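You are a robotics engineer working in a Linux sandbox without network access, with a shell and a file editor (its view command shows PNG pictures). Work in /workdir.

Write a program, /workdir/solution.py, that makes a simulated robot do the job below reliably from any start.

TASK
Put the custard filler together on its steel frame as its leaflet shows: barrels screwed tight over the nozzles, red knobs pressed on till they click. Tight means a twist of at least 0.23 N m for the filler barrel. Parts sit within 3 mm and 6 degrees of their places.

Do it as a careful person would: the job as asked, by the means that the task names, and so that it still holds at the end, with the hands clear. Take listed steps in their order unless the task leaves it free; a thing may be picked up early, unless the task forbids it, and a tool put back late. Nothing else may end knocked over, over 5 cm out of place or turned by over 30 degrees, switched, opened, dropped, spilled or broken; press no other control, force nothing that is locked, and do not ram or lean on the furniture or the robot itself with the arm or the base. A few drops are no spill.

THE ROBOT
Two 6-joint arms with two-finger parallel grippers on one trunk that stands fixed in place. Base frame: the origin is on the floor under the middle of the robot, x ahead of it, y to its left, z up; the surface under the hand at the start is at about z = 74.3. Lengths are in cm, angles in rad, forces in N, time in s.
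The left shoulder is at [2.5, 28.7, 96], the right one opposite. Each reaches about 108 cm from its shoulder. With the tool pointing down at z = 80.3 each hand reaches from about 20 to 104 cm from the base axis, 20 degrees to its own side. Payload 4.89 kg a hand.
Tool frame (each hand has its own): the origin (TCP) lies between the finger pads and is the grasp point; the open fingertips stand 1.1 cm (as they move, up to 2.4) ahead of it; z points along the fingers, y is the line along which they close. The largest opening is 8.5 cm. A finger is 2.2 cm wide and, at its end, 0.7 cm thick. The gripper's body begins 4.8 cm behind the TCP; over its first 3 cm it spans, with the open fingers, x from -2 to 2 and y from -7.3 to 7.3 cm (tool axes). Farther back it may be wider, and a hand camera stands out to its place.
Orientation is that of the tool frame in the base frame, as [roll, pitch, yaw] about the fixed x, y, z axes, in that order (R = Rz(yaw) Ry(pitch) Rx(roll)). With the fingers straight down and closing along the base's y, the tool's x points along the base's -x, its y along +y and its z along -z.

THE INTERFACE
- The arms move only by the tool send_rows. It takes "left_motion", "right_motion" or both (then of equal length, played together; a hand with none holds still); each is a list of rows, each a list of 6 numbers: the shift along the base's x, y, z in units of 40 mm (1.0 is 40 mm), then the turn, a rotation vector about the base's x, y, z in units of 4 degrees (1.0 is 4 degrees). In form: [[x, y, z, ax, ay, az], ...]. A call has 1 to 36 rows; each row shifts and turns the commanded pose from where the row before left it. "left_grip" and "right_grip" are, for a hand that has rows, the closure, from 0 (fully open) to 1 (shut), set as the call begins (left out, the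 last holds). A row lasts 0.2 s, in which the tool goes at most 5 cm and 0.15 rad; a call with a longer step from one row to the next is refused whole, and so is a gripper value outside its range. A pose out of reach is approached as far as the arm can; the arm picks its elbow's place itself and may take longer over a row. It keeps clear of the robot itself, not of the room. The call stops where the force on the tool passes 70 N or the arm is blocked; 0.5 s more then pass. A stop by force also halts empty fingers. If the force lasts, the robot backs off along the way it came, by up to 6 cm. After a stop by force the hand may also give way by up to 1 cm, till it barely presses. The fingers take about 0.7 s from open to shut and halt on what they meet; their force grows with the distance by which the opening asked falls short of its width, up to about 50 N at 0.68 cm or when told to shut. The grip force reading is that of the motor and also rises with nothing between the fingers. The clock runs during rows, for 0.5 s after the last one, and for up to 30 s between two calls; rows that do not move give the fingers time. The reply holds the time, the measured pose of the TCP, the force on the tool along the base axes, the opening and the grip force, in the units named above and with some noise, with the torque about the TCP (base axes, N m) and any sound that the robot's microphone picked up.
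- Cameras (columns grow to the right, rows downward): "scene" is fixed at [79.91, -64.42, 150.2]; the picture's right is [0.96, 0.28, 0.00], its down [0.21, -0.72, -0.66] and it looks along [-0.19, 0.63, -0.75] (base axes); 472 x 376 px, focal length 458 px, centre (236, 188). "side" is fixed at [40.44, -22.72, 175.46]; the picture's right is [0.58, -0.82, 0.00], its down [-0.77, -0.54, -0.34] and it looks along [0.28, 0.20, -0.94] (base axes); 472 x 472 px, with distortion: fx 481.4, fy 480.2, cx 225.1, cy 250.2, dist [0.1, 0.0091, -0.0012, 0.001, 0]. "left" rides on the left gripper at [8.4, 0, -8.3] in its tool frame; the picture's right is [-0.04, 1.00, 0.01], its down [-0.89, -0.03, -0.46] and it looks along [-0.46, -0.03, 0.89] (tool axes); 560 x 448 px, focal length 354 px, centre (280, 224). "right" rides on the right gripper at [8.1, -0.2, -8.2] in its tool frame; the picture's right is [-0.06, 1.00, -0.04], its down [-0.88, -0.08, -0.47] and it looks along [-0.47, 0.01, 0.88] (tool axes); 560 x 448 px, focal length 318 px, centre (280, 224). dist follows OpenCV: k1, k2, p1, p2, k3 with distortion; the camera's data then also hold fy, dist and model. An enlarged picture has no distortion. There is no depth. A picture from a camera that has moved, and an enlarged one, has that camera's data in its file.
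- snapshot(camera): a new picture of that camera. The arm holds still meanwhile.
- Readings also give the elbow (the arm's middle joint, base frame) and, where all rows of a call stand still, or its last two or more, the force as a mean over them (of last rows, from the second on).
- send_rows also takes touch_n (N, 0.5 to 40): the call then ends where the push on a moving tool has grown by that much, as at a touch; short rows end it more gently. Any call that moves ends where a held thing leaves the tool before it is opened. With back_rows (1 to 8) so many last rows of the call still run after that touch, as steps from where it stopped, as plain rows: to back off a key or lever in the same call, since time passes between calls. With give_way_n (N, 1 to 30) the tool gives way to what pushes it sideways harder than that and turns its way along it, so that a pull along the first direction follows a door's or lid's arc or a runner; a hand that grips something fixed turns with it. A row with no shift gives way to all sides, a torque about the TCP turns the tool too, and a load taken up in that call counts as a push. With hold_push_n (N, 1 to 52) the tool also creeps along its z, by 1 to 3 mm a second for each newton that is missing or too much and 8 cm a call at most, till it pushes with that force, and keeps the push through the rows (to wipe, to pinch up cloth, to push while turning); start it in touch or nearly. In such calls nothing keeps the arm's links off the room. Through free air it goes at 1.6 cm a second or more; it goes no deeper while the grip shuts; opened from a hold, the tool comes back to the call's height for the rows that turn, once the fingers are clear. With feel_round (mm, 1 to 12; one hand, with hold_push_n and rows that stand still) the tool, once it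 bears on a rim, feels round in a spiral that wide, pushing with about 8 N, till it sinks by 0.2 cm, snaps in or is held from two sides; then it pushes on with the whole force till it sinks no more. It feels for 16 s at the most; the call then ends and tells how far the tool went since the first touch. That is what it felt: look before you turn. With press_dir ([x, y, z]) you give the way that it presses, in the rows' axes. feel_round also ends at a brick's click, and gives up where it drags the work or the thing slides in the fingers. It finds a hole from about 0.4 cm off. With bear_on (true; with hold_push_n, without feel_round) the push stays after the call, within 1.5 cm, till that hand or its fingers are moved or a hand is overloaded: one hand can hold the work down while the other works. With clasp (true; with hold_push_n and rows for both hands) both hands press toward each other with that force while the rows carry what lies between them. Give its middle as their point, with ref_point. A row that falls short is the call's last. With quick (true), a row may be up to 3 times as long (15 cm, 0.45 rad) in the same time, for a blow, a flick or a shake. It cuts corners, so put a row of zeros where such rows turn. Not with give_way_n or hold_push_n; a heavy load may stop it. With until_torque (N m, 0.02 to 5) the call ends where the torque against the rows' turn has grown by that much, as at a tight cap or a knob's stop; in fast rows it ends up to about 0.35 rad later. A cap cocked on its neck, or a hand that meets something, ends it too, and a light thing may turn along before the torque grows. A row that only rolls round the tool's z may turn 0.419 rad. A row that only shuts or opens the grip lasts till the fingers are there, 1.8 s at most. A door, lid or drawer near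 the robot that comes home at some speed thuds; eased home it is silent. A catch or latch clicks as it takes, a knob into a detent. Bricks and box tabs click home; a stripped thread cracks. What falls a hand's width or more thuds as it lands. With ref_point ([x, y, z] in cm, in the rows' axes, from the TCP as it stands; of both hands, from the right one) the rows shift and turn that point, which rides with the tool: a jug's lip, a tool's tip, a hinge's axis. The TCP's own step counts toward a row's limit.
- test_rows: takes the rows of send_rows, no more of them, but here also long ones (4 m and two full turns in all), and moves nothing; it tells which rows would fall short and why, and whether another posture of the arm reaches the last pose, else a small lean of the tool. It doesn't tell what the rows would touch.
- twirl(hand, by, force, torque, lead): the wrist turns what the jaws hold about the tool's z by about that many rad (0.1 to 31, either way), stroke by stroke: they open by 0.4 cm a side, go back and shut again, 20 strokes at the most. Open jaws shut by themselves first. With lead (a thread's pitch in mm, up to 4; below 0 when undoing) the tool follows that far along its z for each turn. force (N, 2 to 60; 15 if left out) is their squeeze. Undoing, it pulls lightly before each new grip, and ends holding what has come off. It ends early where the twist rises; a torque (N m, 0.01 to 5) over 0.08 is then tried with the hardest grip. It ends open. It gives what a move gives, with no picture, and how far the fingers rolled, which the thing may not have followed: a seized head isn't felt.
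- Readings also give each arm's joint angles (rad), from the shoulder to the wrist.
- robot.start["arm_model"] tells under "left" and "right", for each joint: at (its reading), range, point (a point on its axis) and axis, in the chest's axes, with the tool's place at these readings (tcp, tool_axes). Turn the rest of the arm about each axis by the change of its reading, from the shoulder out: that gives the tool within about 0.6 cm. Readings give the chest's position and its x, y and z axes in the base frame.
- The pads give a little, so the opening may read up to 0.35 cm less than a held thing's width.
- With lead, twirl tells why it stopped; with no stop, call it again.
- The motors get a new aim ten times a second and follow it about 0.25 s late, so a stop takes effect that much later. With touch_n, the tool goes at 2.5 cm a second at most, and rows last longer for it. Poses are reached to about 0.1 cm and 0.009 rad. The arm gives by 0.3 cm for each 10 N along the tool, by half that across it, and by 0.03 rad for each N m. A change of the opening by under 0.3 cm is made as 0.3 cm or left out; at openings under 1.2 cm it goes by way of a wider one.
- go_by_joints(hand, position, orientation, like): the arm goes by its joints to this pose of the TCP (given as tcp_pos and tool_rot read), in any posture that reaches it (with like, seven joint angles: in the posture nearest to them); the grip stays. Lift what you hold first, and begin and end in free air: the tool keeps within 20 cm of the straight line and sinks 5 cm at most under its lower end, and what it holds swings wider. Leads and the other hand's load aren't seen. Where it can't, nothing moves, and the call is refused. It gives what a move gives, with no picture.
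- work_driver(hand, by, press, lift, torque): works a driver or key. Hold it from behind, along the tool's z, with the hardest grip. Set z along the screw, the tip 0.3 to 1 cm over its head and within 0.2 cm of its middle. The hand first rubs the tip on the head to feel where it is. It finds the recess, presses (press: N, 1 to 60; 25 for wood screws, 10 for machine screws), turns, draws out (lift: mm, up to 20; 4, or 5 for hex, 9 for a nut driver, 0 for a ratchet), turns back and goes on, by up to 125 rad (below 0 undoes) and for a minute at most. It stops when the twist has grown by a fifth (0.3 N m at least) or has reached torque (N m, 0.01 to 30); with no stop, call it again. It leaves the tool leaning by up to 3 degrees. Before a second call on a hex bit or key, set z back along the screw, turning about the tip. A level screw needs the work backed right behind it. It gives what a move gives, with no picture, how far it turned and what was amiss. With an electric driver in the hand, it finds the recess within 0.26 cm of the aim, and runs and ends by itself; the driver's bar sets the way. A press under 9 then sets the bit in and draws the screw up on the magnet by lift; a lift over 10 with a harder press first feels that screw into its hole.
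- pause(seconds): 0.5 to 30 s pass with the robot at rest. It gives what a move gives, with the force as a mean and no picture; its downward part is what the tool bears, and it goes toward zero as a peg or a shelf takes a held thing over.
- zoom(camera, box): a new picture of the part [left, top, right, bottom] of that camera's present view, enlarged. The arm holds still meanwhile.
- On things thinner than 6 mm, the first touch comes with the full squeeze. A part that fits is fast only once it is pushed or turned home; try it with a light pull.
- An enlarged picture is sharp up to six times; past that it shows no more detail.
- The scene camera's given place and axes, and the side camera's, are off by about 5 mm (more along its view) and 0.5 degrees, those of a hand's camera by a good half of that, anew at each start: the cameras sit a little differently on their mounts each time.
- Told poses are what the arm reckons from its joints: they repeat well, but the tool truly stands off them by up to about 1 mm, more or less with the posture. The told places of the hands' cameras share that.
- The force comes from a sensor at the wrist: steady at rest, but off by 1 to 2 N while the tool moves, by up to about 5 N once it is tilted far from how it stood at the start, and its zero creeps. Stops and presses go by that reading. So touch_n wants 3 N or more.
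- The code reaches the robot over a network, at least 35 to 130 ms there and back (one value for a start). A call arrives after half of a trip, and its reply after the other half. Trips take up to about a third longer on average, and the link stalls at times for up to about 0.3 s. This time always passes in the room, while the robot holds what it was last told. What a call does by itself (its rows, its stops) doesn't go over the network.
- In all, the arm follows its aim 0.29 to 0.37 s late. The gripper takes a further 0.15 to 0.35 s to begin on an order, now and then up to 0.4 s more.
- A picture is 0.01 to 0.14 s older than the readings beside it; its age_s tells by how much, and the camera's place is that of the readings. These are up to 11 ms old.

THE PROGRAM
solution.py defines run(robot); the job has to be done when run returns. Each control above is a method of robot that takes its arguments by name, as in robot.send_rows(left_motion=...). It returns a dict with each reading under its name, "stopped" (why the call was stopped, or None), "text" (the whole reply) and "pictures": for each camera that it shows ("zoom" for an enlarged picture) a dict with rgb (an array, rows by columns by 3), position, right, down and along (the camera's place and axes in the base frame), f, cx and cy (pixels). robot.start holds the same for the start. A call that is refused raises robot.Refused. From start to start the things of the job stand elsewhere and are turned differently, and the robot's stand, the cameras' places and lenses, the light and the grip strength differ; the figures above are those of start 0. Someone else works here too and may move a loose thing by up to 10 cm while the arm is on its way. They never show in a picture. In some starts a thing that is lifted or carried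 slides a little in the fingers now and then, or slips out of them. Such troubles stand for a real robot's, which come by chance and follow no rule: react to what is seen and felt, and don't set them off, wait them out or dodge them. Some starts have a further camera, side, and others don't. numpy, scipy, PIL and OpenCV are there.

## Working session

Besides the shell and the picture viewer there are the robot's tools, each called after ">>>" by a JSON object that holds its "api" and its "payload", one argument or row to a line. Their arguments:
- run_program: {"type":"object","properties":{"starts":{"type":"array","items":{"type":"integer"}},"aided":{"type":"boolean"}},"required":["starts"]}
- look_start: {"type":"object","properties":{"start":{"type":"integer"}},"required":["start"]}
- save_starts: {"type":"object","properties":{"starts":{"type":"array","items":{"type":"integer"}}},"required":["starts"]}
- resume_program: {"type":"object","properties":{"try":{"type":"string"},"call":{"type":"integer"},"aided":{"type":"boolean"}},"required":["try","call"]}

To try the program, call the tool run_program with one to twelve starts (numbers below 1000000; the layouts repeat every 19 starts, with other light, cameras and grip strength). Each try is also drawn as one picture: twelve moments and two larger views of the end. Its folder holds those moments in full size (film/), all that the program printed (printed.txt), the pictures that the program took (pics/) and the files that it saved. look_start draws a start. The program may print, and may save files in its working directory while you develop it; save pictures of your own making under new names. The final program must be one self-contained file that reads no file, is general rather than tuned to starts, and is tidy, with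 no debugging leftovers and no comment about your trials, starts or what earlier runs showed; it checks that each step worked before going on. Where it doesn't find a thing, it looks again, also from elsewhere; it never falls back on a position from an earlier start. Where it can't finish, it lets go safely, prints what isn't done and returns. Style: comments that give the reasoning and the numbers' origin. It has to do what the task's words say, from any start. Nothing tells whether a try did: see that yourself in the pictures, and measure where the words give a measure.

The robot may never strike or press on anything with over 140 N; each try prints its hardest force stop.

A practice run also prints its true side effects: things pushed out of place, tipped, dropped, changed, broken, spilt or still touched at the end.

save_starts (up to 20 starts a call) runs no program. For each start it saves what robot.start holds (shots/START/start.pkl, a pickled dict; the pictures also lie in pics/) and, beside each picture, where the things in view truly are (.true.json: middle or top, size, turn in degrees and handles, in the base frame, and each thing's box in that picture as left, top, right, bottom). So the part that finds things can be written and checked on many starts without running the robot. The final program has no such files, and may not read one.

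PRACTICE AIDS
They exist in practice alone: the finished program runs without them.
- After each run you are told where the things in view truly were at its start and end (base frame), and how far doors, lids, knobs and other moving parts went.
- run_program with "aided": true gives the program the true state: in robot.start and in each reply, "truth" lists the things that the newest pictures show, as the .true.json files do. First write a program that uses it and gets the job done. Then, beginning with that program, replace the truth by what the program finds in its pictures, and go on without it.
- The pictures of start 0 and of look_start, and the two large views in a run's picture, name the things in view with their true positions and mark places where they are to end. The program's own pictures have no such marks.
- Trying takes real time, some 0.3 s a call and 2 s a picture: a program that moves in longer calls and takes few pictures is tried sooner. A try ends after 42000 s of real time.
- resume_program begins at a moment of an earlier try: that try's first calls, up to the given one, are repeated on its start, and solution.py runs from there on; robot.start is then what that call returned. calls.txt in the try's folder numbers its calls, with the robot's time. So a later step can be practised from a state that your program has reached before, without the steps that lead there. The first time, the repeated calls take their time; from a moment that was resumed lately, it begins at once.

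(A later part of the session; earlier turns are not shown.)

View /workdir/pics/m_scene0.png

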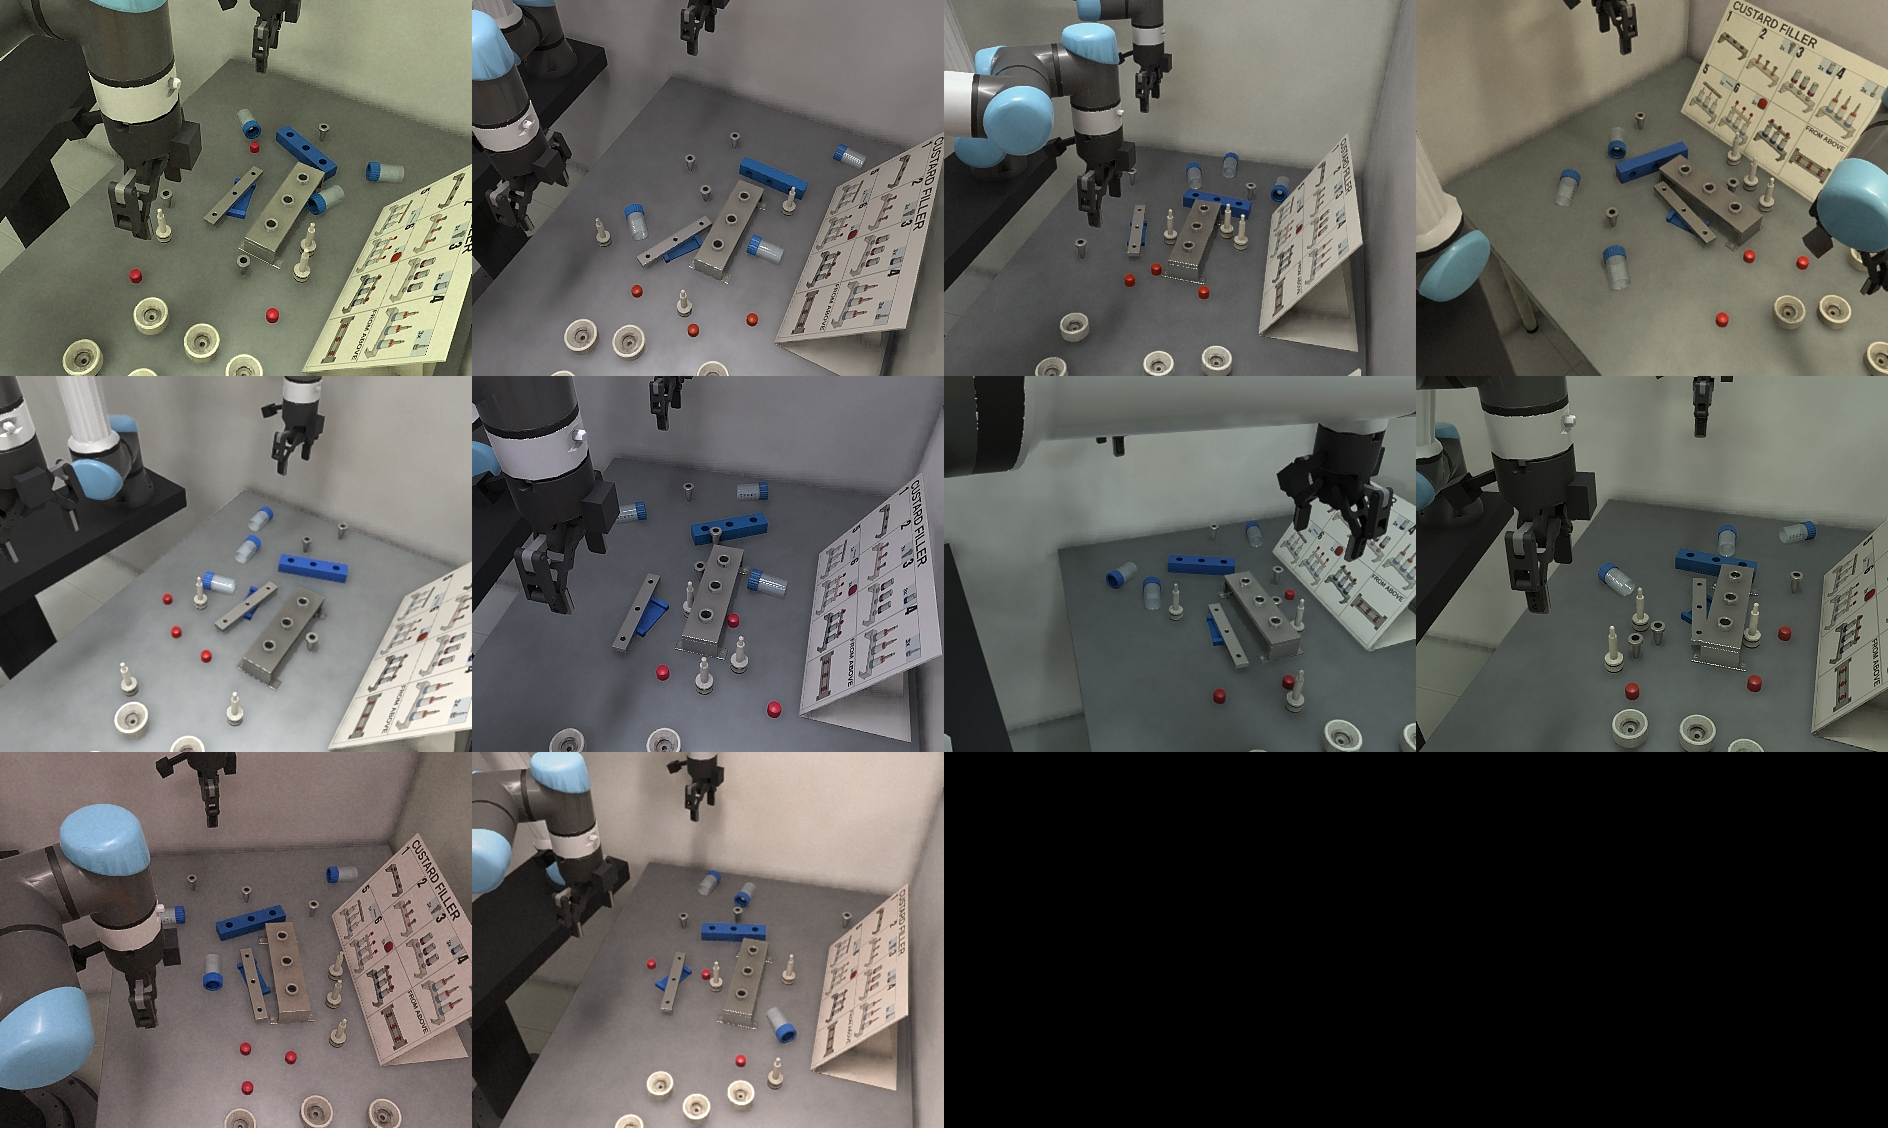

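View /workdir/pics/m_scene1.png

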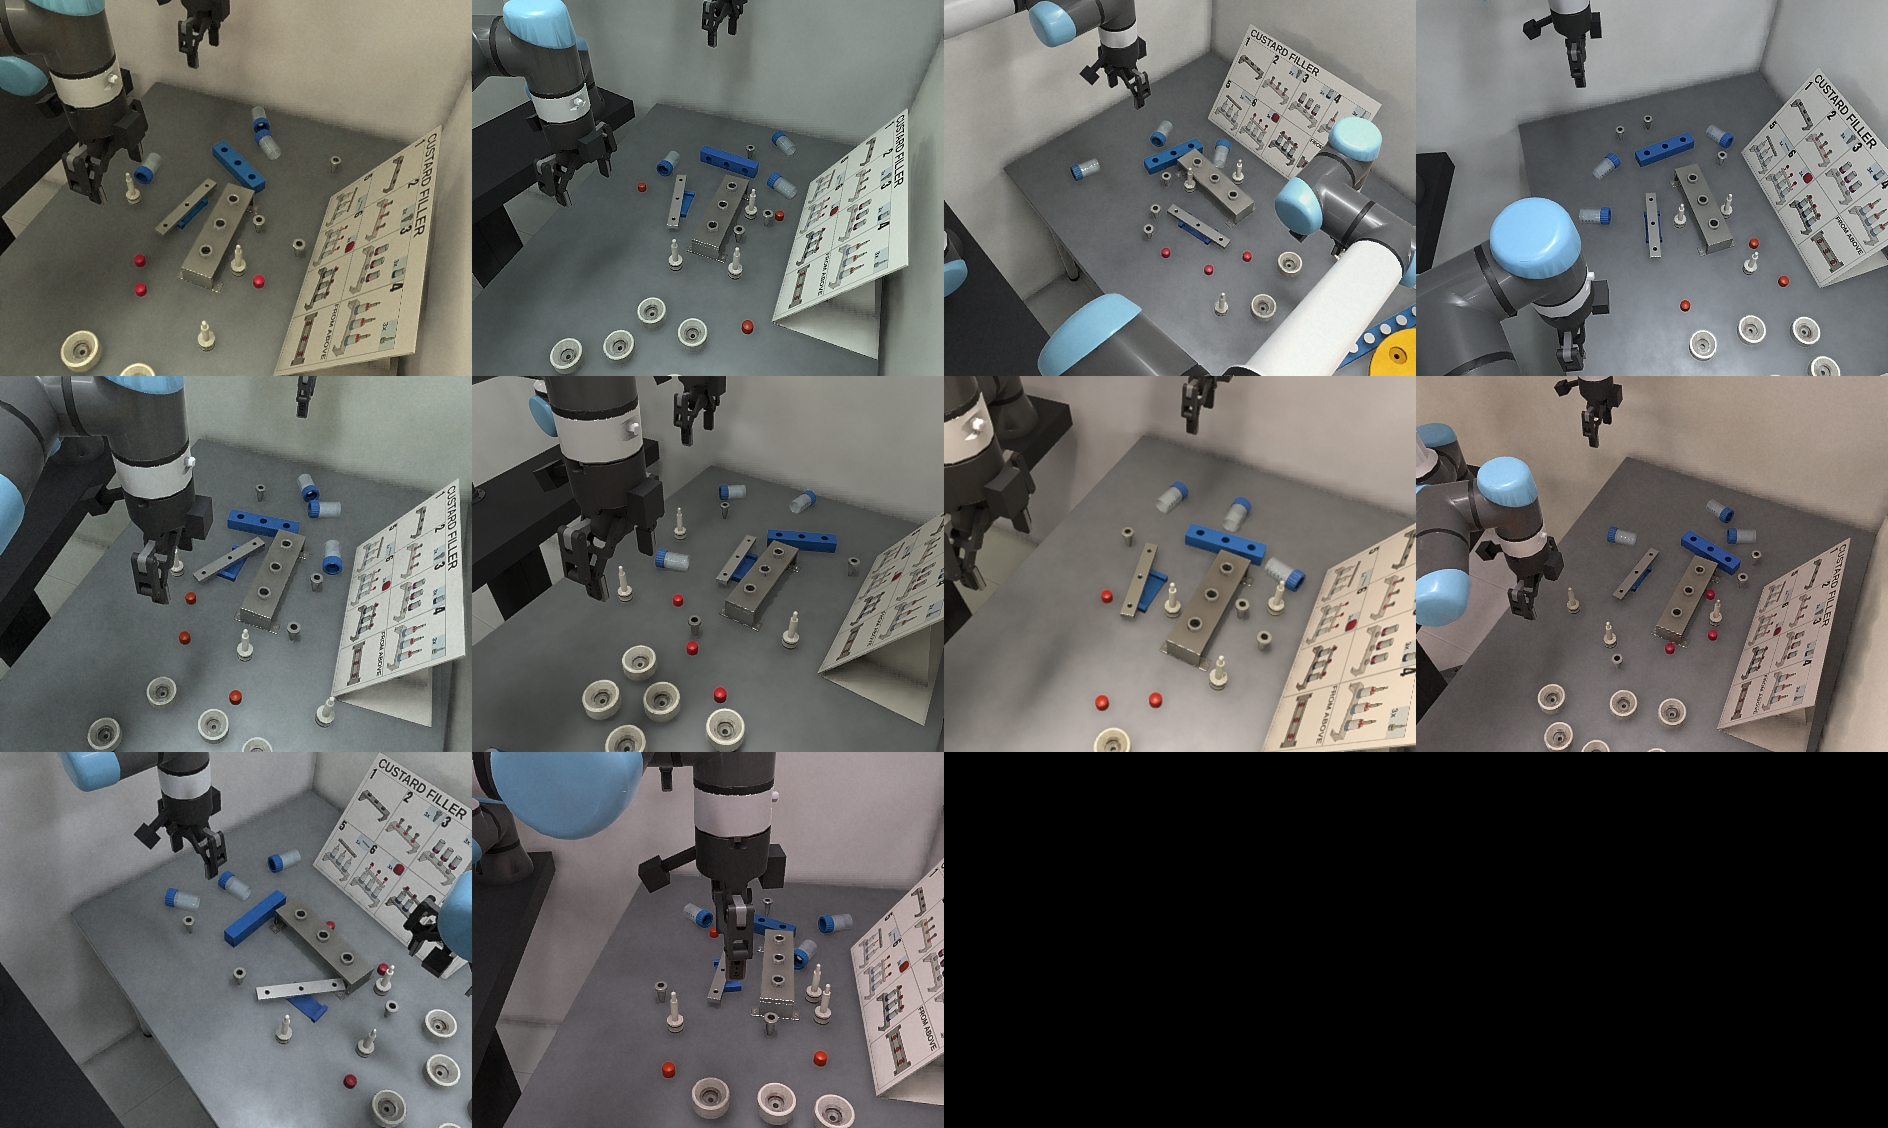

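```bash
cd /workdir; mkdir -p dev; cat > dev/truth.py <<'E'
import json,glob
def truth(i):
    T={}
    for f in glob.glob(f'/workdir/shots/{i}/pics/*.true.json'):
        for t in json.load(open(f))['things']:
            key=(t['name'],tuple(t.get('centre',t.get('top',[0]))))
            T[key]=t
    return sorted(T.values(),key=lambda t:t['name'])
if __name__=='__main__':
    for i in range(20):
        T=truth(i)
        print('==',i)
        names=sorted(set(t['name'] for t in T))
        for n in names:
            ts=[t for t in T if t['name']==n]
            if n in('bar rest','nozzle rack','small nylon mould') and i>1: continue
            print(' ',n,ts[0].get('size'),ts[0].get('foot_top_z'),' '.join(f"({t['centre'][0]:.0f},{t['centre'][1]:.0f}"+(f",y{t['yaw']:.0f}" if n in('filler barrel','push bar') else '')+(f",t{t['tilt']}" if t['tilt'] else '')+')' for t in ts))
E
python3 dev/truth.py
cat > solution.py <<'E'
import numpy as np
from PIL import Image
def run(robot):
    print(robot.start['truth'])
    def z(cam,box,name):
        r=robot.zoom(camera=cam,box=box)
        p=r['pictures']['zoom']
        print(name,p['rgb'].shape,{k:v for k,v in p.items() if k!='rgb'})
        Image.fromarray(p['rgb']).save(name+'.png')
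    z('side',[265,55,472,262],'leaf')
    z('side',[290,70,390,170],'leaf1')
    z('side',[360,120,470,230],'leaf2')
    z('side',[260,120,360,220],'leaf3')
    z('side',[320,170,430,280],'leaf4')
    z('left',[0,170,240,340],'frame')
    z('left',[130,230,220,320],'seat')
    z('left',[300,25,420,135],'barrel')
    z('left',[245,325,325,400],'barrel2')
    z('left',[325,230,405,305],'nozzle')
    z('scene',[220,210,320,300],'pist')
    z('scene',[195,150,285,230],'bar')
E
```

```text
== 0
  bar rest [9.7, 4.7, 1.5] [74.3, 75.9] (63,-3)
  filler barrel [4.2, 4.2, 7.3] [74.1, 78.7] (58,19,y125,t93) (92,12,y12,t93) (81,0,y50,t93)
  nozzle rack [3.8, 16.9, 3.0] [74.3, 77.4] (74,14)
  push bar [18.3, 2.6, 1.1] [75.8, 77.0] (62,-4,y-109)
  red knob [2.3, 2.3, 2.0] [74.3, 76.3] (62,13) (76,-28) (50,-28)
  small nylon mould [5.6, 5.9, 3.4] [74.4, 77.8] (66,-37)
  steel nozzle [2.6, 2.6, 4.5] [74.3, 78.9] (69,-21) (49,-10) (77,21)
  white piston [3.0, 3.0, 9.3] [74.3, 83.7] (51,-17) (79,-18) (79,-12)
== 1
  filler barrel [4.3, 4.3, 7.4] [74.2, 78.8] (56,3,y-50,t93) (86,7,y-2,t93) (97,42,y-10,t93)
  push bar [18.5, 2.7, 1.1] [75.9, 77.1] (66,2,y-121)
  red knob [2.3, 2.3, 2.0] [74.4, 76.4] (64,-12) (78,-15) (88,-8)
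  small nylon mould [5.9, 6.2, 3.6] [74.4, 78.1] (59,-25) (68,-22) (61,-34)
  steel nozzle [2.7, 2.6, 4.6] [74.4, 79.0] (68,36) (68,16) (60,24)
  white piston [3.1, 3.1, 9.5] [74.4, 83.9] (87,21) (75,-12) (51,-4)
== 2
  filler barrel [4.5, 4.5, 7.7] [73.4, 78.3] (58,58,y-72,t93) (67,66,y-85,t93) (83,58,y86,t93)
  push bar [19.2, 2.8, 1.2] [75.1, 76.2] (50,30,y-76)
  red knob [2.4, 2.4, 2.1] [73.7, 75.8] (54,13) (59,18) (71,14)
  steel nozzle [2.8, 2.7, 4.8] [73.7, 78.5] (75,53) (41,19) (42,52)
  white piston [3.2, 3.2, 9.8] [73.7, 83.6] (59,29) (76,32) (72,35)
== 3
  filler barrel [4.4, 4.4, 7.6] [73.8, 78.6] (57,58,y62,t93) (41,26,y-106,t93) (40,50,y-127,t93)
  push bar [18.9, 2.7, 1.2] [75.6, 76.7] (59,32,y-85)
  red knob [2.3, 2.3, 2.0] [74.1, 76.1] (65,16) (74,10) (53,7)
  steel nozzle [2.7, 2.7, 4.7] [74.1, 78.8] (45,37) (72,32) (65,62)
  white piston [3.1, 3.1, 9.6] [74.1, 83.7] (77,32) (79,40) (76,25)
== 4
  filler barrel [4.3, 4.3, 7.4] [72.8, 77.5] (45,51,y-80,t93) (39,64,y-84,t93) (48,37,y26,t93)
  push bar [18.4, 2.7, 1.1] [74.6, 75.7] (58,36,y87)
  red knob [2.3, 2.3, 2.0] [73.1, 75.1] (42,25) (50,20) (60,20)
  steel nozzle [2.7, 2.6, 4.6] [73.1, 77.7] (56,62) (60,74) (75,36)
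  white piston [3.0, 3.0, 9.4] [73.1, 82.5] (48,30) (73,14) (54,5)
== 5
  filler barrel [4.4, 4.4, 7.6] [74.2, 79.0] (66,53,y-164,t93) (74,24,y-6,t93) (38,38,y-156,t93)
  push bar [18.9, 2.7, 1.2] [75.8, 77.0] (50,11,y-92)
  red knob [2.3, 2.3, 2.0] [74.5, 76.6] (59,-1) (79,-3) (69,14)
  steel nozzle [2.7, 2.7, 4.7] [74.5, 79.2] (50,49) (60,23,t2) (61,34)
  white piston [3.1, 3.1, 9.6] [74.5, 84.2] (67,-1) (60,14) (72,4)
== 6
  filler barrel [4.4, 4.4, 7.7] [72.7, 77.6] (55,15,y-116,t93) (52,26,y24,t93) (95,25,y-119,t93)
  push bar [19.0, 2.7, 1.2] [74.4, 75.6] (62,-5,y73)
  red knob [2.4, 2.4, 2.1] [73.0, 75.1] (65,-21) (52,-17) (85,-1)
  steel nozzle [2.7, 2.7, 4.7] [73.0, 77.8] (84,31) (86,5) (77,-4,t1)
  white piston [3.1, 3.1, 9.7] [73.0, 82.8] (56,6) (77,-11) (62,-26)
== 7
  filler barrel [4.5, 4.5, 7.8] [74.0, 78.9] (75,43,y-91,t93) (51,24,y-42,t93) (92,49,y-157,t93)
  push bar [19.4, 2.8, 1.2] [75.8, 77.0] (69,16,y-88)
  red knob [2.4, 2.4, 2.1] [74.3, 76.4] (80,-1) (86,12) (59,-5)
  steel nozzle [2.8, 2.7, 4.8] [74.3, 79.1] (58,4) (62,8) (89,27)
  white piston [3.2, 3.2, 9.9] [74.3, 84.2] (79,10) (58,12) (55,0)
== 8
  filler barrel [4.4, 4.4, 7.7] [73.0, 77.9] (105,37,y-1,t93) (65,10,y83,t93) (56,29,y176,t93)
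  push bar [19.1, 2.8, 1.2] [74.8, 75.9] (74,5,y91)
  red knob [2.4, 2.4, 2.1] [73.3, 75.4] (70,-10) (69,-18) (79,-13)
  steel nozzle [2.8, 2.7, 4.7] [73.3, 78.1] (93,25) (63,39) (77,32)
  white piston [3.2, 3.2, 9.8] [73.3, 83.1] (91,-2) (94,6) (89,-11)
== 9
  filler barrel [4.3, 4.3, 7.5] [73.7, 78.4] (41,62,y-90,t93) (79,22,y139,t93) (53,61,y92,t93)
  push bar [18.7, 2.7, 1.2] [75.3, 76.5] (51,23,y-71)
  red knob [2.3, 2.3, 2.0] [74.0, 76.0] (57,29) (75,10) (42,26)
  steel nozzle [2.7, 2.6, 4.6] [74.0, 78.6] (43,43) (55,51) (82,63)
  white piston [3.1, 3.1, 9.5] [74.0, 83.5] (61,27) (84,9) (76,37)
== 10
  filler barrel [4.2, 4.2, 7.2] [74.7, 79.2] (58,54,y122,t93) (63,46,y-40,t93) (40,27,y96,t93)
  push bar [18.0, 2.6, 1.1] [76.4, 77.5] (54,20,y-102)
  red knob [2.2, 2.2, 1.9] [74.9, 76.9] (76,10) (56,-1) (52,5)
  steel nozzle [2.6, 2.5, 4.4] [74.9, 79.4] (71,22) (80,46) (81,20)
  white piston [3.0, 3.0, 9.2] [74.9, 84.1] (72,-4) (42,18) (71,11)
== 11
  filler barrel [4.3, 4.3, 7.4] [74.6, 79.3] (67,66,y-29,t93) (75,49,y-13,t93) (44,39,y103,t93)
  push bar [18.4, 2.7, 1.1] [76.2, 77.4] (55,28,y-60)
  red knob [2.3, 2.3, 2.0] [74.9, 76.9] (44,28) (87,9) (79,39)
  steel nozzle [2.7, 2.6, 4.6] [74.9, 79.5] (78,35) (75,27) (61,56)
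  white piston [3.0, 3.0, 9.4] [74.9, 84.3] (67,13) (79,18) (73,36)
== 12
  filler barrel [4.3, 4.3, 7.4] [74.2, 78.9] (51,41,y-12,t93) (83,19,y-145,t93) (76,37,y25,t93)
  push bar [18.5, 2.7, 1.1] [75.9, 77.0] (62,6,y-79)
  red knob [2.3, 2.3, 2.0] [74.5, 76.5] (55,-4) (50,6) (65,-8)
  steel nozzle [2.7, 2.6, 4.6] [74.5, 79.1] (65,22) (50,13) (56,16)
  white piston [3.1, 3.1, 9.4] [74.5, 84.0] (69,17) (80,10) (50,-14)
== 13
  filler barrel [4.2, 4.2, 7.3] [74.0, 78.6] (59,50,y-136,t93) (56,34,y172,t93) (92,58,y130,t93)
  push bar [18.2, 2.6, 1.1] [75.7, 76.8] (70,31,y-91)
  red knob [2.2, 2.2, 2.0] [74.3, 76.3] (76,10) (94,24) (99,14)
  steel nozzle [2.6, 2.6, 4.5] [74.3, 78.8] (72,64) (90,49) (63,61)
  white piston [3.0, 3.0, 9.3] [74.3, 83.6] (89,33) (92,18) (77,31)
== 14
  filler barrel [4.4, 4.4, 7.6] [74.7, 79.5] (72,45,y114,t93) (77,38,y17,t93) (81,22,y96,t93)
  push bar [18.8, 2.7, 1.2] [76.4, 77.5] (58,15,y-128)
  red knob [2.3, 2.3, 2.0] [75.0, 77.0] (68,-16) (54,-6) (53,3)
  steel nozzle [2.7, 2.6, 4.7] [75.0, 79.6] (60,39) (76,-0) (78,13)
  white piston [3.1, 3.1, 9.6] [75.0, 84.6] (47,10) (84,-15) (67,-7)
== 15
  filler barrel [4.2, 4.2, 7.2] [74.5, 79.0] (71,46,y-108,t93) (52,7,y16,t93) (51,42,y40,t93)
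  push bar [18.0, 2.6, 1.1] [76.2, 77.3] (65,15,y-88)
  red knob [2.2, 2.2, 1.9] [74.7, 76.7] (77,-18) (59,-3) (68,-12)
  steel nozzle [2.6, 2.5, 4.5] [74.7, 79.2] (54,31) (67,-8) (90,24)
  white piston [3.0, 3.0, 9.2] [74.7, 83.9] (84,-2) (48,18) (48,-7)
== 16
  filler barrel [4.3, 4.3, 7.5] [73.4, 78.1] (54,35,y-109,t93) (84,22,y157,t93) (70,35,y-97,t93)
  push bar [18.5, 2.7, 1.1] [75.1, 76.3] (57,10,y-82)
  red knob [2.3, 2.3, 2.0] [73.6, 75.7] (62,-16) (70,-12) (52,5)
  steel nozzle [2.7, 2.6, 4.6] [73.6, 78.2] (78,10) (84,5) (50,19)
  white piston [3.1, 3.1, 9.5] [73.6, 83.1] (66,6) (79,-5) (84,14)
== 17
  filler barrel [4.3, 4.3, 7.4] [74.5, 79.2] (81,60,y150,t93) (88,52,y18,t93) (56,42,y1,t93)
  push bar [18.5, 2.7, 1.1] [76.2, 77.4] (64,31,y-106)
  red knob [2.3, 2.3, 2.0] [74.8, 76.8] (87,19) (78,13) (84,31)
  steel nozzle [2.7, 2.6, 4.6] [74.8, 79.4] (68,5) (93,44) (91,36)
  white piston [3.0, 3.0, 9.4] [74.8, 84.2] (52,17) (87,24) (64,11)
== 18
  filler barrel [4.4, 4.4, 7.7] [73.1, 77.9] (85,30,y-15,t93) (57,38,y-57,t93) (70,32,y-83,t93)
  push bar [19.1, 2.8, 1.2] [73.8, 76.6] (60,1,y-34,t7)
  red knob [2.4, 2.4, 2.1] [73.4, 75.5] (52,-18) (77,-8) (78,8)
  steel nozzle [2.8, 2.7, 4.7] [73.4, 78.1] (52,12) (69,-15) (53,30)
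  white piston [3.1, 3.1, 9.7] [73.4, 83.1] (73,-10) (59,-16) (50,-3)
== 19
  filler barrel [4.2, 4.2, 7.3] [74.1, 78.7] (58,19,y125,t93) (92,12,y12,t93) (81,0,y50,t93)
  push bar [18.3, 2.6, 1.1] [75.8, 77.0] (62,-4,y-109)
  red knob [2.3, 2.3, 2.0] [74.3, 76.3] (62,13) (76,-28) (50,-28)
  steel nozzle [2.6, 2.6, 4.5] [74.3, 78.9] (69,-21) (49,-10) (77,21)
  white piston [3.0, 3.0, 9.3] [74.3, 83.7] (51,-17) (79,-18) (79,-12)
```

>>> {"api": "run_program", "payload": {
  "starts": [0],
  "aided": true
}}

```text
start 0: the program ran to its end; ended at 3 s after 12 calls; force stops 0; side effects: none; picture: runs/002_start0/film.png
truly, at the start (base frame, cm): push bar middle [62.0, -3.9, 76.4], turned -109.0 degrees; steel nozzle middle [68.7, -20.6, 76.6], turned -10.0 degrees; white piston middle [51.2, -17.4, 79.0], turned -41.0 degrees; steel nozzle middle [48.8, -9.6, 76.6], turned -12.0 degrees; white piston middle [79.4, -18.2, 79.0], turned -101.0 degrees; steel nozzle middle [76.8, 20.6, 76.6], turned -72.0 degrees; white piston middle [79.4, -12.3, 79.0], turned 135.0 degrees; filler barrel middle [58.5, 19.3, 76.4], turned 125.0 degrees; red knob middle [62.0, 12.7, 75.3], turned 157.0 degrees; filler barrel middle [92.2, 12.1, 76.4], turned 12.0 degrees; red knob middle [76.1, -27.8, 75.3], turned -17.0 degrees; filler barrel middle [80.8, 0.5, 76.4], turned 50.0 degrees; red knob middle [49.6, -27.5, 75.3], turned -71.0 degrees; nozzle rack middle [73.9, 13.8, 75.9], turned -127.0 degrees; bar rest middle [63.0, -3.4, 75.1], turned -90.0 degrees; small nylon mould middle [66.1, -36.6, 76.1], turned -120.0 degrees
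truly, at the end (base frame, cm): push bar middle [62.0, -3.9, 76.4], turned -109.0 degrees; steel nozzle middle [68.7, -20.6, 76.6], turned -10.0 degrees; white piston middle [51.2, -17.4, 79.0], turned -41.0 degrees; steel nozzle middle [48.8, -9.6, 76.6], turned -12.0 degrees; white piston middle [79.4, -18.2, 79.0], turned -101.0 degrees; steel nozzle middle [76.8, 20.6, 76.6], turned -72.0 degrees; white piston middle [79.4, -12.3, 79.0], turned 135.0 degrees; filler barrel middle [58.5, 19.3, 76.4], turned 125.0 degrees; red knob middle [62.0, 12.7, 75.3], turned 157.0 degrees; filler barrel middle [92.2, 12.1, 76.4], turned 12.0 degrees; red knob middle [76.1, -27.8, 75.3], turned -17.0 degrees; filler barrel middle [80.8, 0.5, 76.4], turned 50.0 degrees; red knob middle [49.6, -27.5, 75.3], turned -71.0 degrees; nozzle rack middle [73.9, 13.8, 75.9], turned -127.0 degrees; bar rest middle [63.0, -3.4, 75.1], turned -90.0 degrees; small nylon mould middle [66.1, -36.6, 76.1], turned -120.0 degrees
 -22.72, 175.46]), 'right': array([ 0.5757, -0.8177,  0.    ]), 'down': array([-0.7685, -0.5411, -0.3414]), 'along': array([ 0.2792,  0.1965, -0.9399]), 'f': 2089.2, 'cx': -569.6, 'cy': 556.9, 'age_s': 0.074}
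leaf3 (472, 472, 3) {'position': array([ 40.44, -22.72, 175.46]), 'right': array([ 0.5757, -0.8177,  0.    ]), 'down': array([-0.7685, -0.5411, -0.3414]), 'along': array([ 0.2792,  0.1965, -0.9399]), 'f': 2286.2, 'cx': -163.6, 'cy': 614.1, 'age_s': 0.083}
leaf4 (472, 472, 3) {'position': array([ 40.44, -22.72, 175.46]), 'right': array([ 0.5757, -0.8177,  0.    ]), 'down': array([-0.7685, -0.5411, -0.3414]), 'along': array([ 0.2792,  0.1965, -0.9399]), 'f': 2073.5, 'cx': -399.8, 'cy': 343.6, 'age_s': 0.083}
frame (448, 560, 3) {'position': array([ 55.14,  13.08, 108.92]), 'right': array([ 0.0381,  0.9992, -0.0104]), 'down': array([ 0.8877, -0.0291,  0.4595]), 'along': array([ 0.4589, -0.0267, -0.8881]), 'f': 827.2, 'cx': 653.3, 'cy': 151.7, 'age_s': 0.029}
seat (448, 560, 3) {'position': array([ 55.14,  13.08, 108.91]), 'right': array([ 0.0381,  0.9992, -0.0104]), 'down': array([ 0.8877, -0.0291,  0.4595]), 'along': array([ 0.4589, -0.0267, -0.8881]), 'f': 1764.7, 'cx': 802.7, 'cy': -29.9, 'age_s': 0.025}
barrel (448, 560, 3) {'position': array([ 55.14,  13.08, 108.91]), 'right': array([ 0.0382,  0.9992, -0.0104]), 'down': array([ 0.8877, -0.0291,  0.4595]), 'along': array([ 0.4589, -0.0267, -0.8881]), 'f': 1443.8, 'cx': -45.8, 'cy': 810.5, 'age_s': 0.018}
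barrel2 (448, 560, 3) {'position': array([ 55.14,  13.08, 108.91]), 'right': array([ 0.0381,  0.9992, -0.0104]), 'down': array([ 0.8877, -0.0291,  0.4595]), 'along': array([ 0.4589, -0.0267, -0.8881]), 'f': 2117.6, 'cx': 250.1, 'cy': -603.3, 'age_s': 0.044}
nozzle (448, 560, 3) {'position': array([ 55.14,  13.08, 108.91]), 'right': array([ 0.0381,  0.9992, -0.0104]), 'down': array([ 0.8877, -0.0291,  0.4595]), 'along': array([ 0.4589, -0.0267, -0.8881]), 'f': 2117.6, 'cx': -227.7, 'cy': -35.8, 'age_s': 0.016}
pist (376, 472, 3) {'position': array([ 79.91, -64.42, 150.2 ]), 'right': array([0.9588, 0.284 , 0.    ]), 'down': array([ 0.213 , -0.719 , -0.6616]), 'along': array([-0.1879,  0.6343, -0.7499]), 'f': 1911.8, 'cx': 94.0, 'cy': -91.9, 'age_s': 0.117}
bar (376, 472, 3) {'position': array([ 79.91, -64.42, 150.2 ]), 'right': array([0.9588, 0.284 , 0.    ]), 'down': array([ 0.213 , -0.719 , -0.6616]), 'along': array([-0.1879,  0.6343, -0.7499]), 'f': 2150.7, 'cx': 217.2, 'cy': 178.6, 'age_s': 0.096}
```

```bash
cd /workdir; ls runs/002_start0 runs/002_start0/*/; cat > dev/mont.py <<'E'
import sys
from PIL import Image
out=sys.argv[1]; n=int(sys.argv[2]); fs=sys.argv[3:]
ims=[Image.open(f).convert('RGB') for f in fs]
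w=max(i.width for i in ims);h=max(i.height for i in ims)
M=Image.new('RGB',(w*n,h*((len(ims)+n-1)//n)))
for j,i in enumerate(ims): M.paste(i,((j%n)*w,(j//n)*h))
M.save('/workdir/pics/'+out+'.png')
E
cd runs/002_start0; python3 ../../dev/mont.py a 3 leaf*.png; python3 ../../dev/mont.py b 4 frame.png seat.png barrel.png barrel2.png nozzle.png pist.png bar.png; head -c 1500 printed.txt
```

```text
runs/002_start0:
bar.png
barrel.png
barrel2.png
calls.txt
film
film.png
frame.png
leaf.png
leaf1.png
leaf2.png
leaf3.png
leaf4.png
nozzle.png
pics
pist.png
printed.txt
seat.png
solution.py

runs/002_start0/film/:
00_0s.png
01_0s.png
02_0s.png
03_0s.png
04_0s.png
05_0s.png
06_3s.png
07_3s.png
08_3s.png
09_3s.png
10_3s.png
11_3s.png

runs/002_start0/pics/:
000_left.json
000_left.png
000_right.json
000_right.png
000_scene.json
000_scene.png
000_side.json
000_side.png
001_zoom.json
001_zoom.png
002_zoom.json
002_zoom.png
003_zoom.json
003_zoom.png
004_zoom.json
004_zoom.png
005_zoom.json
005_zoom.png
006_zoom.json
006_zoom.png
007_zoom.json
007_zoom.png
008_zoom.json
008_zoom.png
009_zoom.json
009_zoom.png
010_zoom.json
010_zoom.png
011_zoom.json
011_zoom.png
012_zoom.json
012_zoom.png
[{'name': 'push bar', 'centre': [62.0, -3.9, 76.4], 'size': [18.3, 2.6, 1.1], 'yaw': -109.0, 'tilt': 0, 'foot_top_z': [75.8, 77.0]}, {'name': 'steel nozzle', 'centre': [68.7, -20.6, 76.6], 'size': [2.6, 2.6, 4.5], 'yaw': -10.0, 'tilt': 0, 'foot_top_z': [74.3, 78.9]}, {'name': 'white piston', 'centre': [51.2, -17.4, 79.0], 'size': [3.0, 3.0, 9.3], 'yaw': -41.0, 'tilt': 0, 'foot_top_z': [74.3, 83.7]}, {'name': 'steel nozzle', 'centre': [48.8, -9.6, 76.6], 'size': [2.6, 2.6, 4.5], 'yaw': -12.0, 'tilt': 0, 'foot_top_z': [74.3, 78.9]}, {'name': 'white piston', 'centre': [79.4, -18.2, 79.0], 'size': [3.0, 3.0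, 9.3], 'yaw': -101.0, 'tilt': 0, 'foot_top_z': [74.3, 83.7]}, {'name': 'steel nozzle', 'centre': [76.8, 20.6, 76.6], 'size': [2.6, 2.6, 4.5], 'yaw': -72.0, 'tilt': 0, 'foot_top_z': [74.3, 78.9]}, {'name': 'white piston', 'centre': [79.4, -12.3, 79.0], 'size': [3.0, 3.0, 9.3], 'yaw': 135.0, 'tilt': 0, 'foot_top_z': [74.3, 83.7]}, {'name': 'filler barrel', 'centre': [58.5, 19.3, 76.4], 'size': [4.2, 4.2, 7.3], 'yaw': 125.0, 'tilt': 93, 'foot_top_z': [74.1, 78.7]}, {'name': 'red knob', 'centre': [62.0, 12.7, 75.3], 'size': [2.3, 2.3, 2.0], 'yaw': 157.0, 'tilt': 0, 'foot_top_z': [74.3, 76.3]}, {'name': 'filler barrel', 'centre': [92.2, 12.1, 76.4], 'size': [4.2, 4.2, 7.3], 'yaw': 12.0, 'tilt': 93, 'foot_top_z': [74.1, 78.7]}, {'name': 'red knob', 'centre': [76.1, -27.8, 75.3], 'size': [2.3, 2.3, 2.0], 'yaw': -17.0, 'tilt': 0, 'foot_top_z': [74.3, 76.3]}, {'name': 'filler barrel', 
```

View /workdir/pics/a.png

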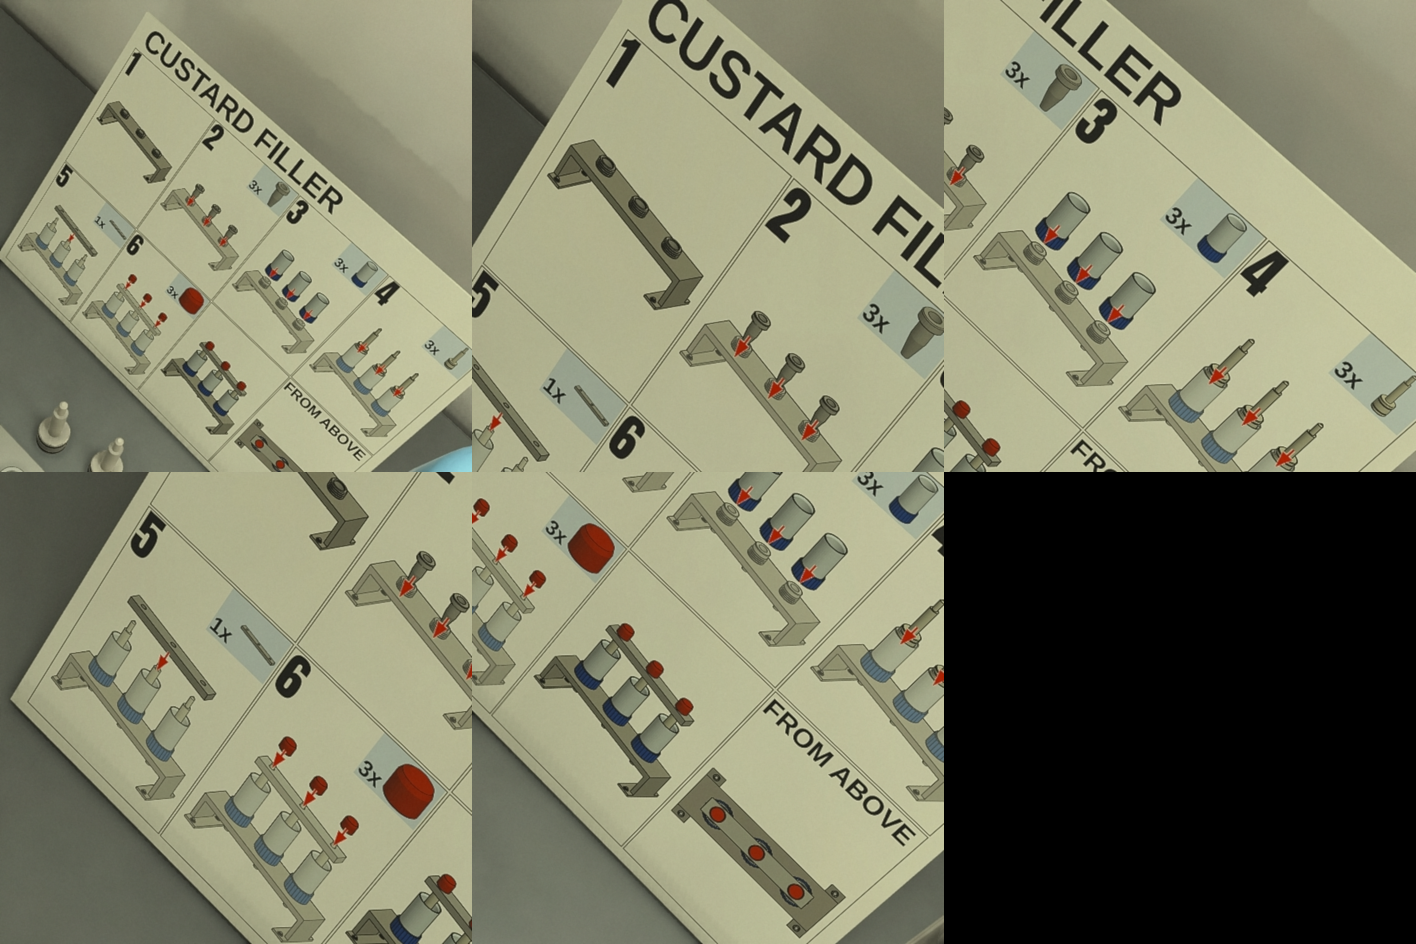

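View /workdir/pics/b.png

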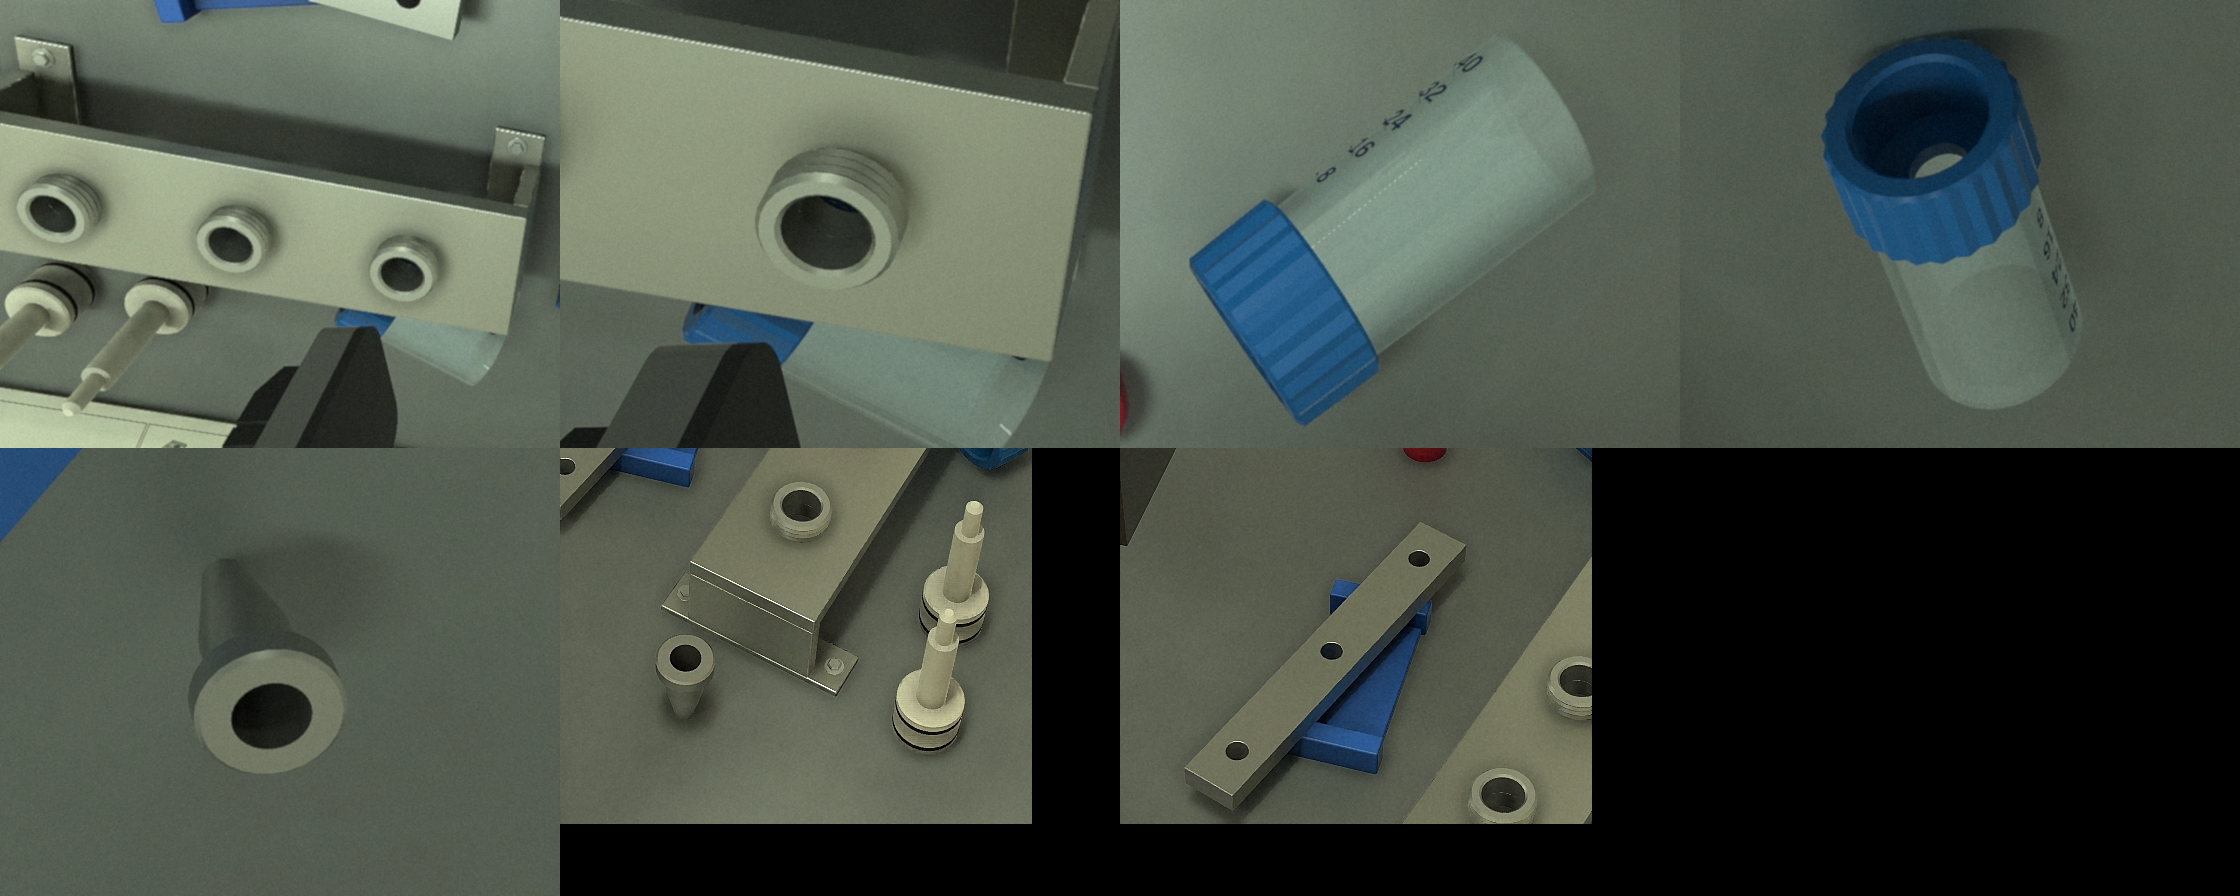

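```bash
cd /workdir; python3 dev/mont.py a 4 shots/{1,2,4,5,7,9,10,13,14,16,17,18}/pics/000_right.png; cat runs/002_start0/calls.txt | head -5; free -g; python3 --version; which gcc g++; python3 -c "import matplotlib; print(matplotlib.__version__)"
```

```text
1 0.1 s zoom
2 0.3 s zoom
3 0.5 s zoom
4 0.7 s zoom
5 0.9 s zoom
               total        used        free      shared  buff/cache   available
Mem:               3           0           3           0           0           3
Swap:              0           0           0
Python 3.13.15which: no gcc in (/usr/local/sbin:/usr/local/bin:/usr/sbin:/usr/bin:/sbin:/bin)
which: no g++ in (/usr/local/sbin:/usr/local/bin:/usr/sbin:/usr/bin:/sbin:/bin)
Traceback (most recent call last):
  File "<string>", line 1, in <module>
    import matplotlib; print(matplotlib.__version__)
    ^^^^^^^^^^^^^^^^^
ModuleNotFoundError: No module named 'matplotlib'
```

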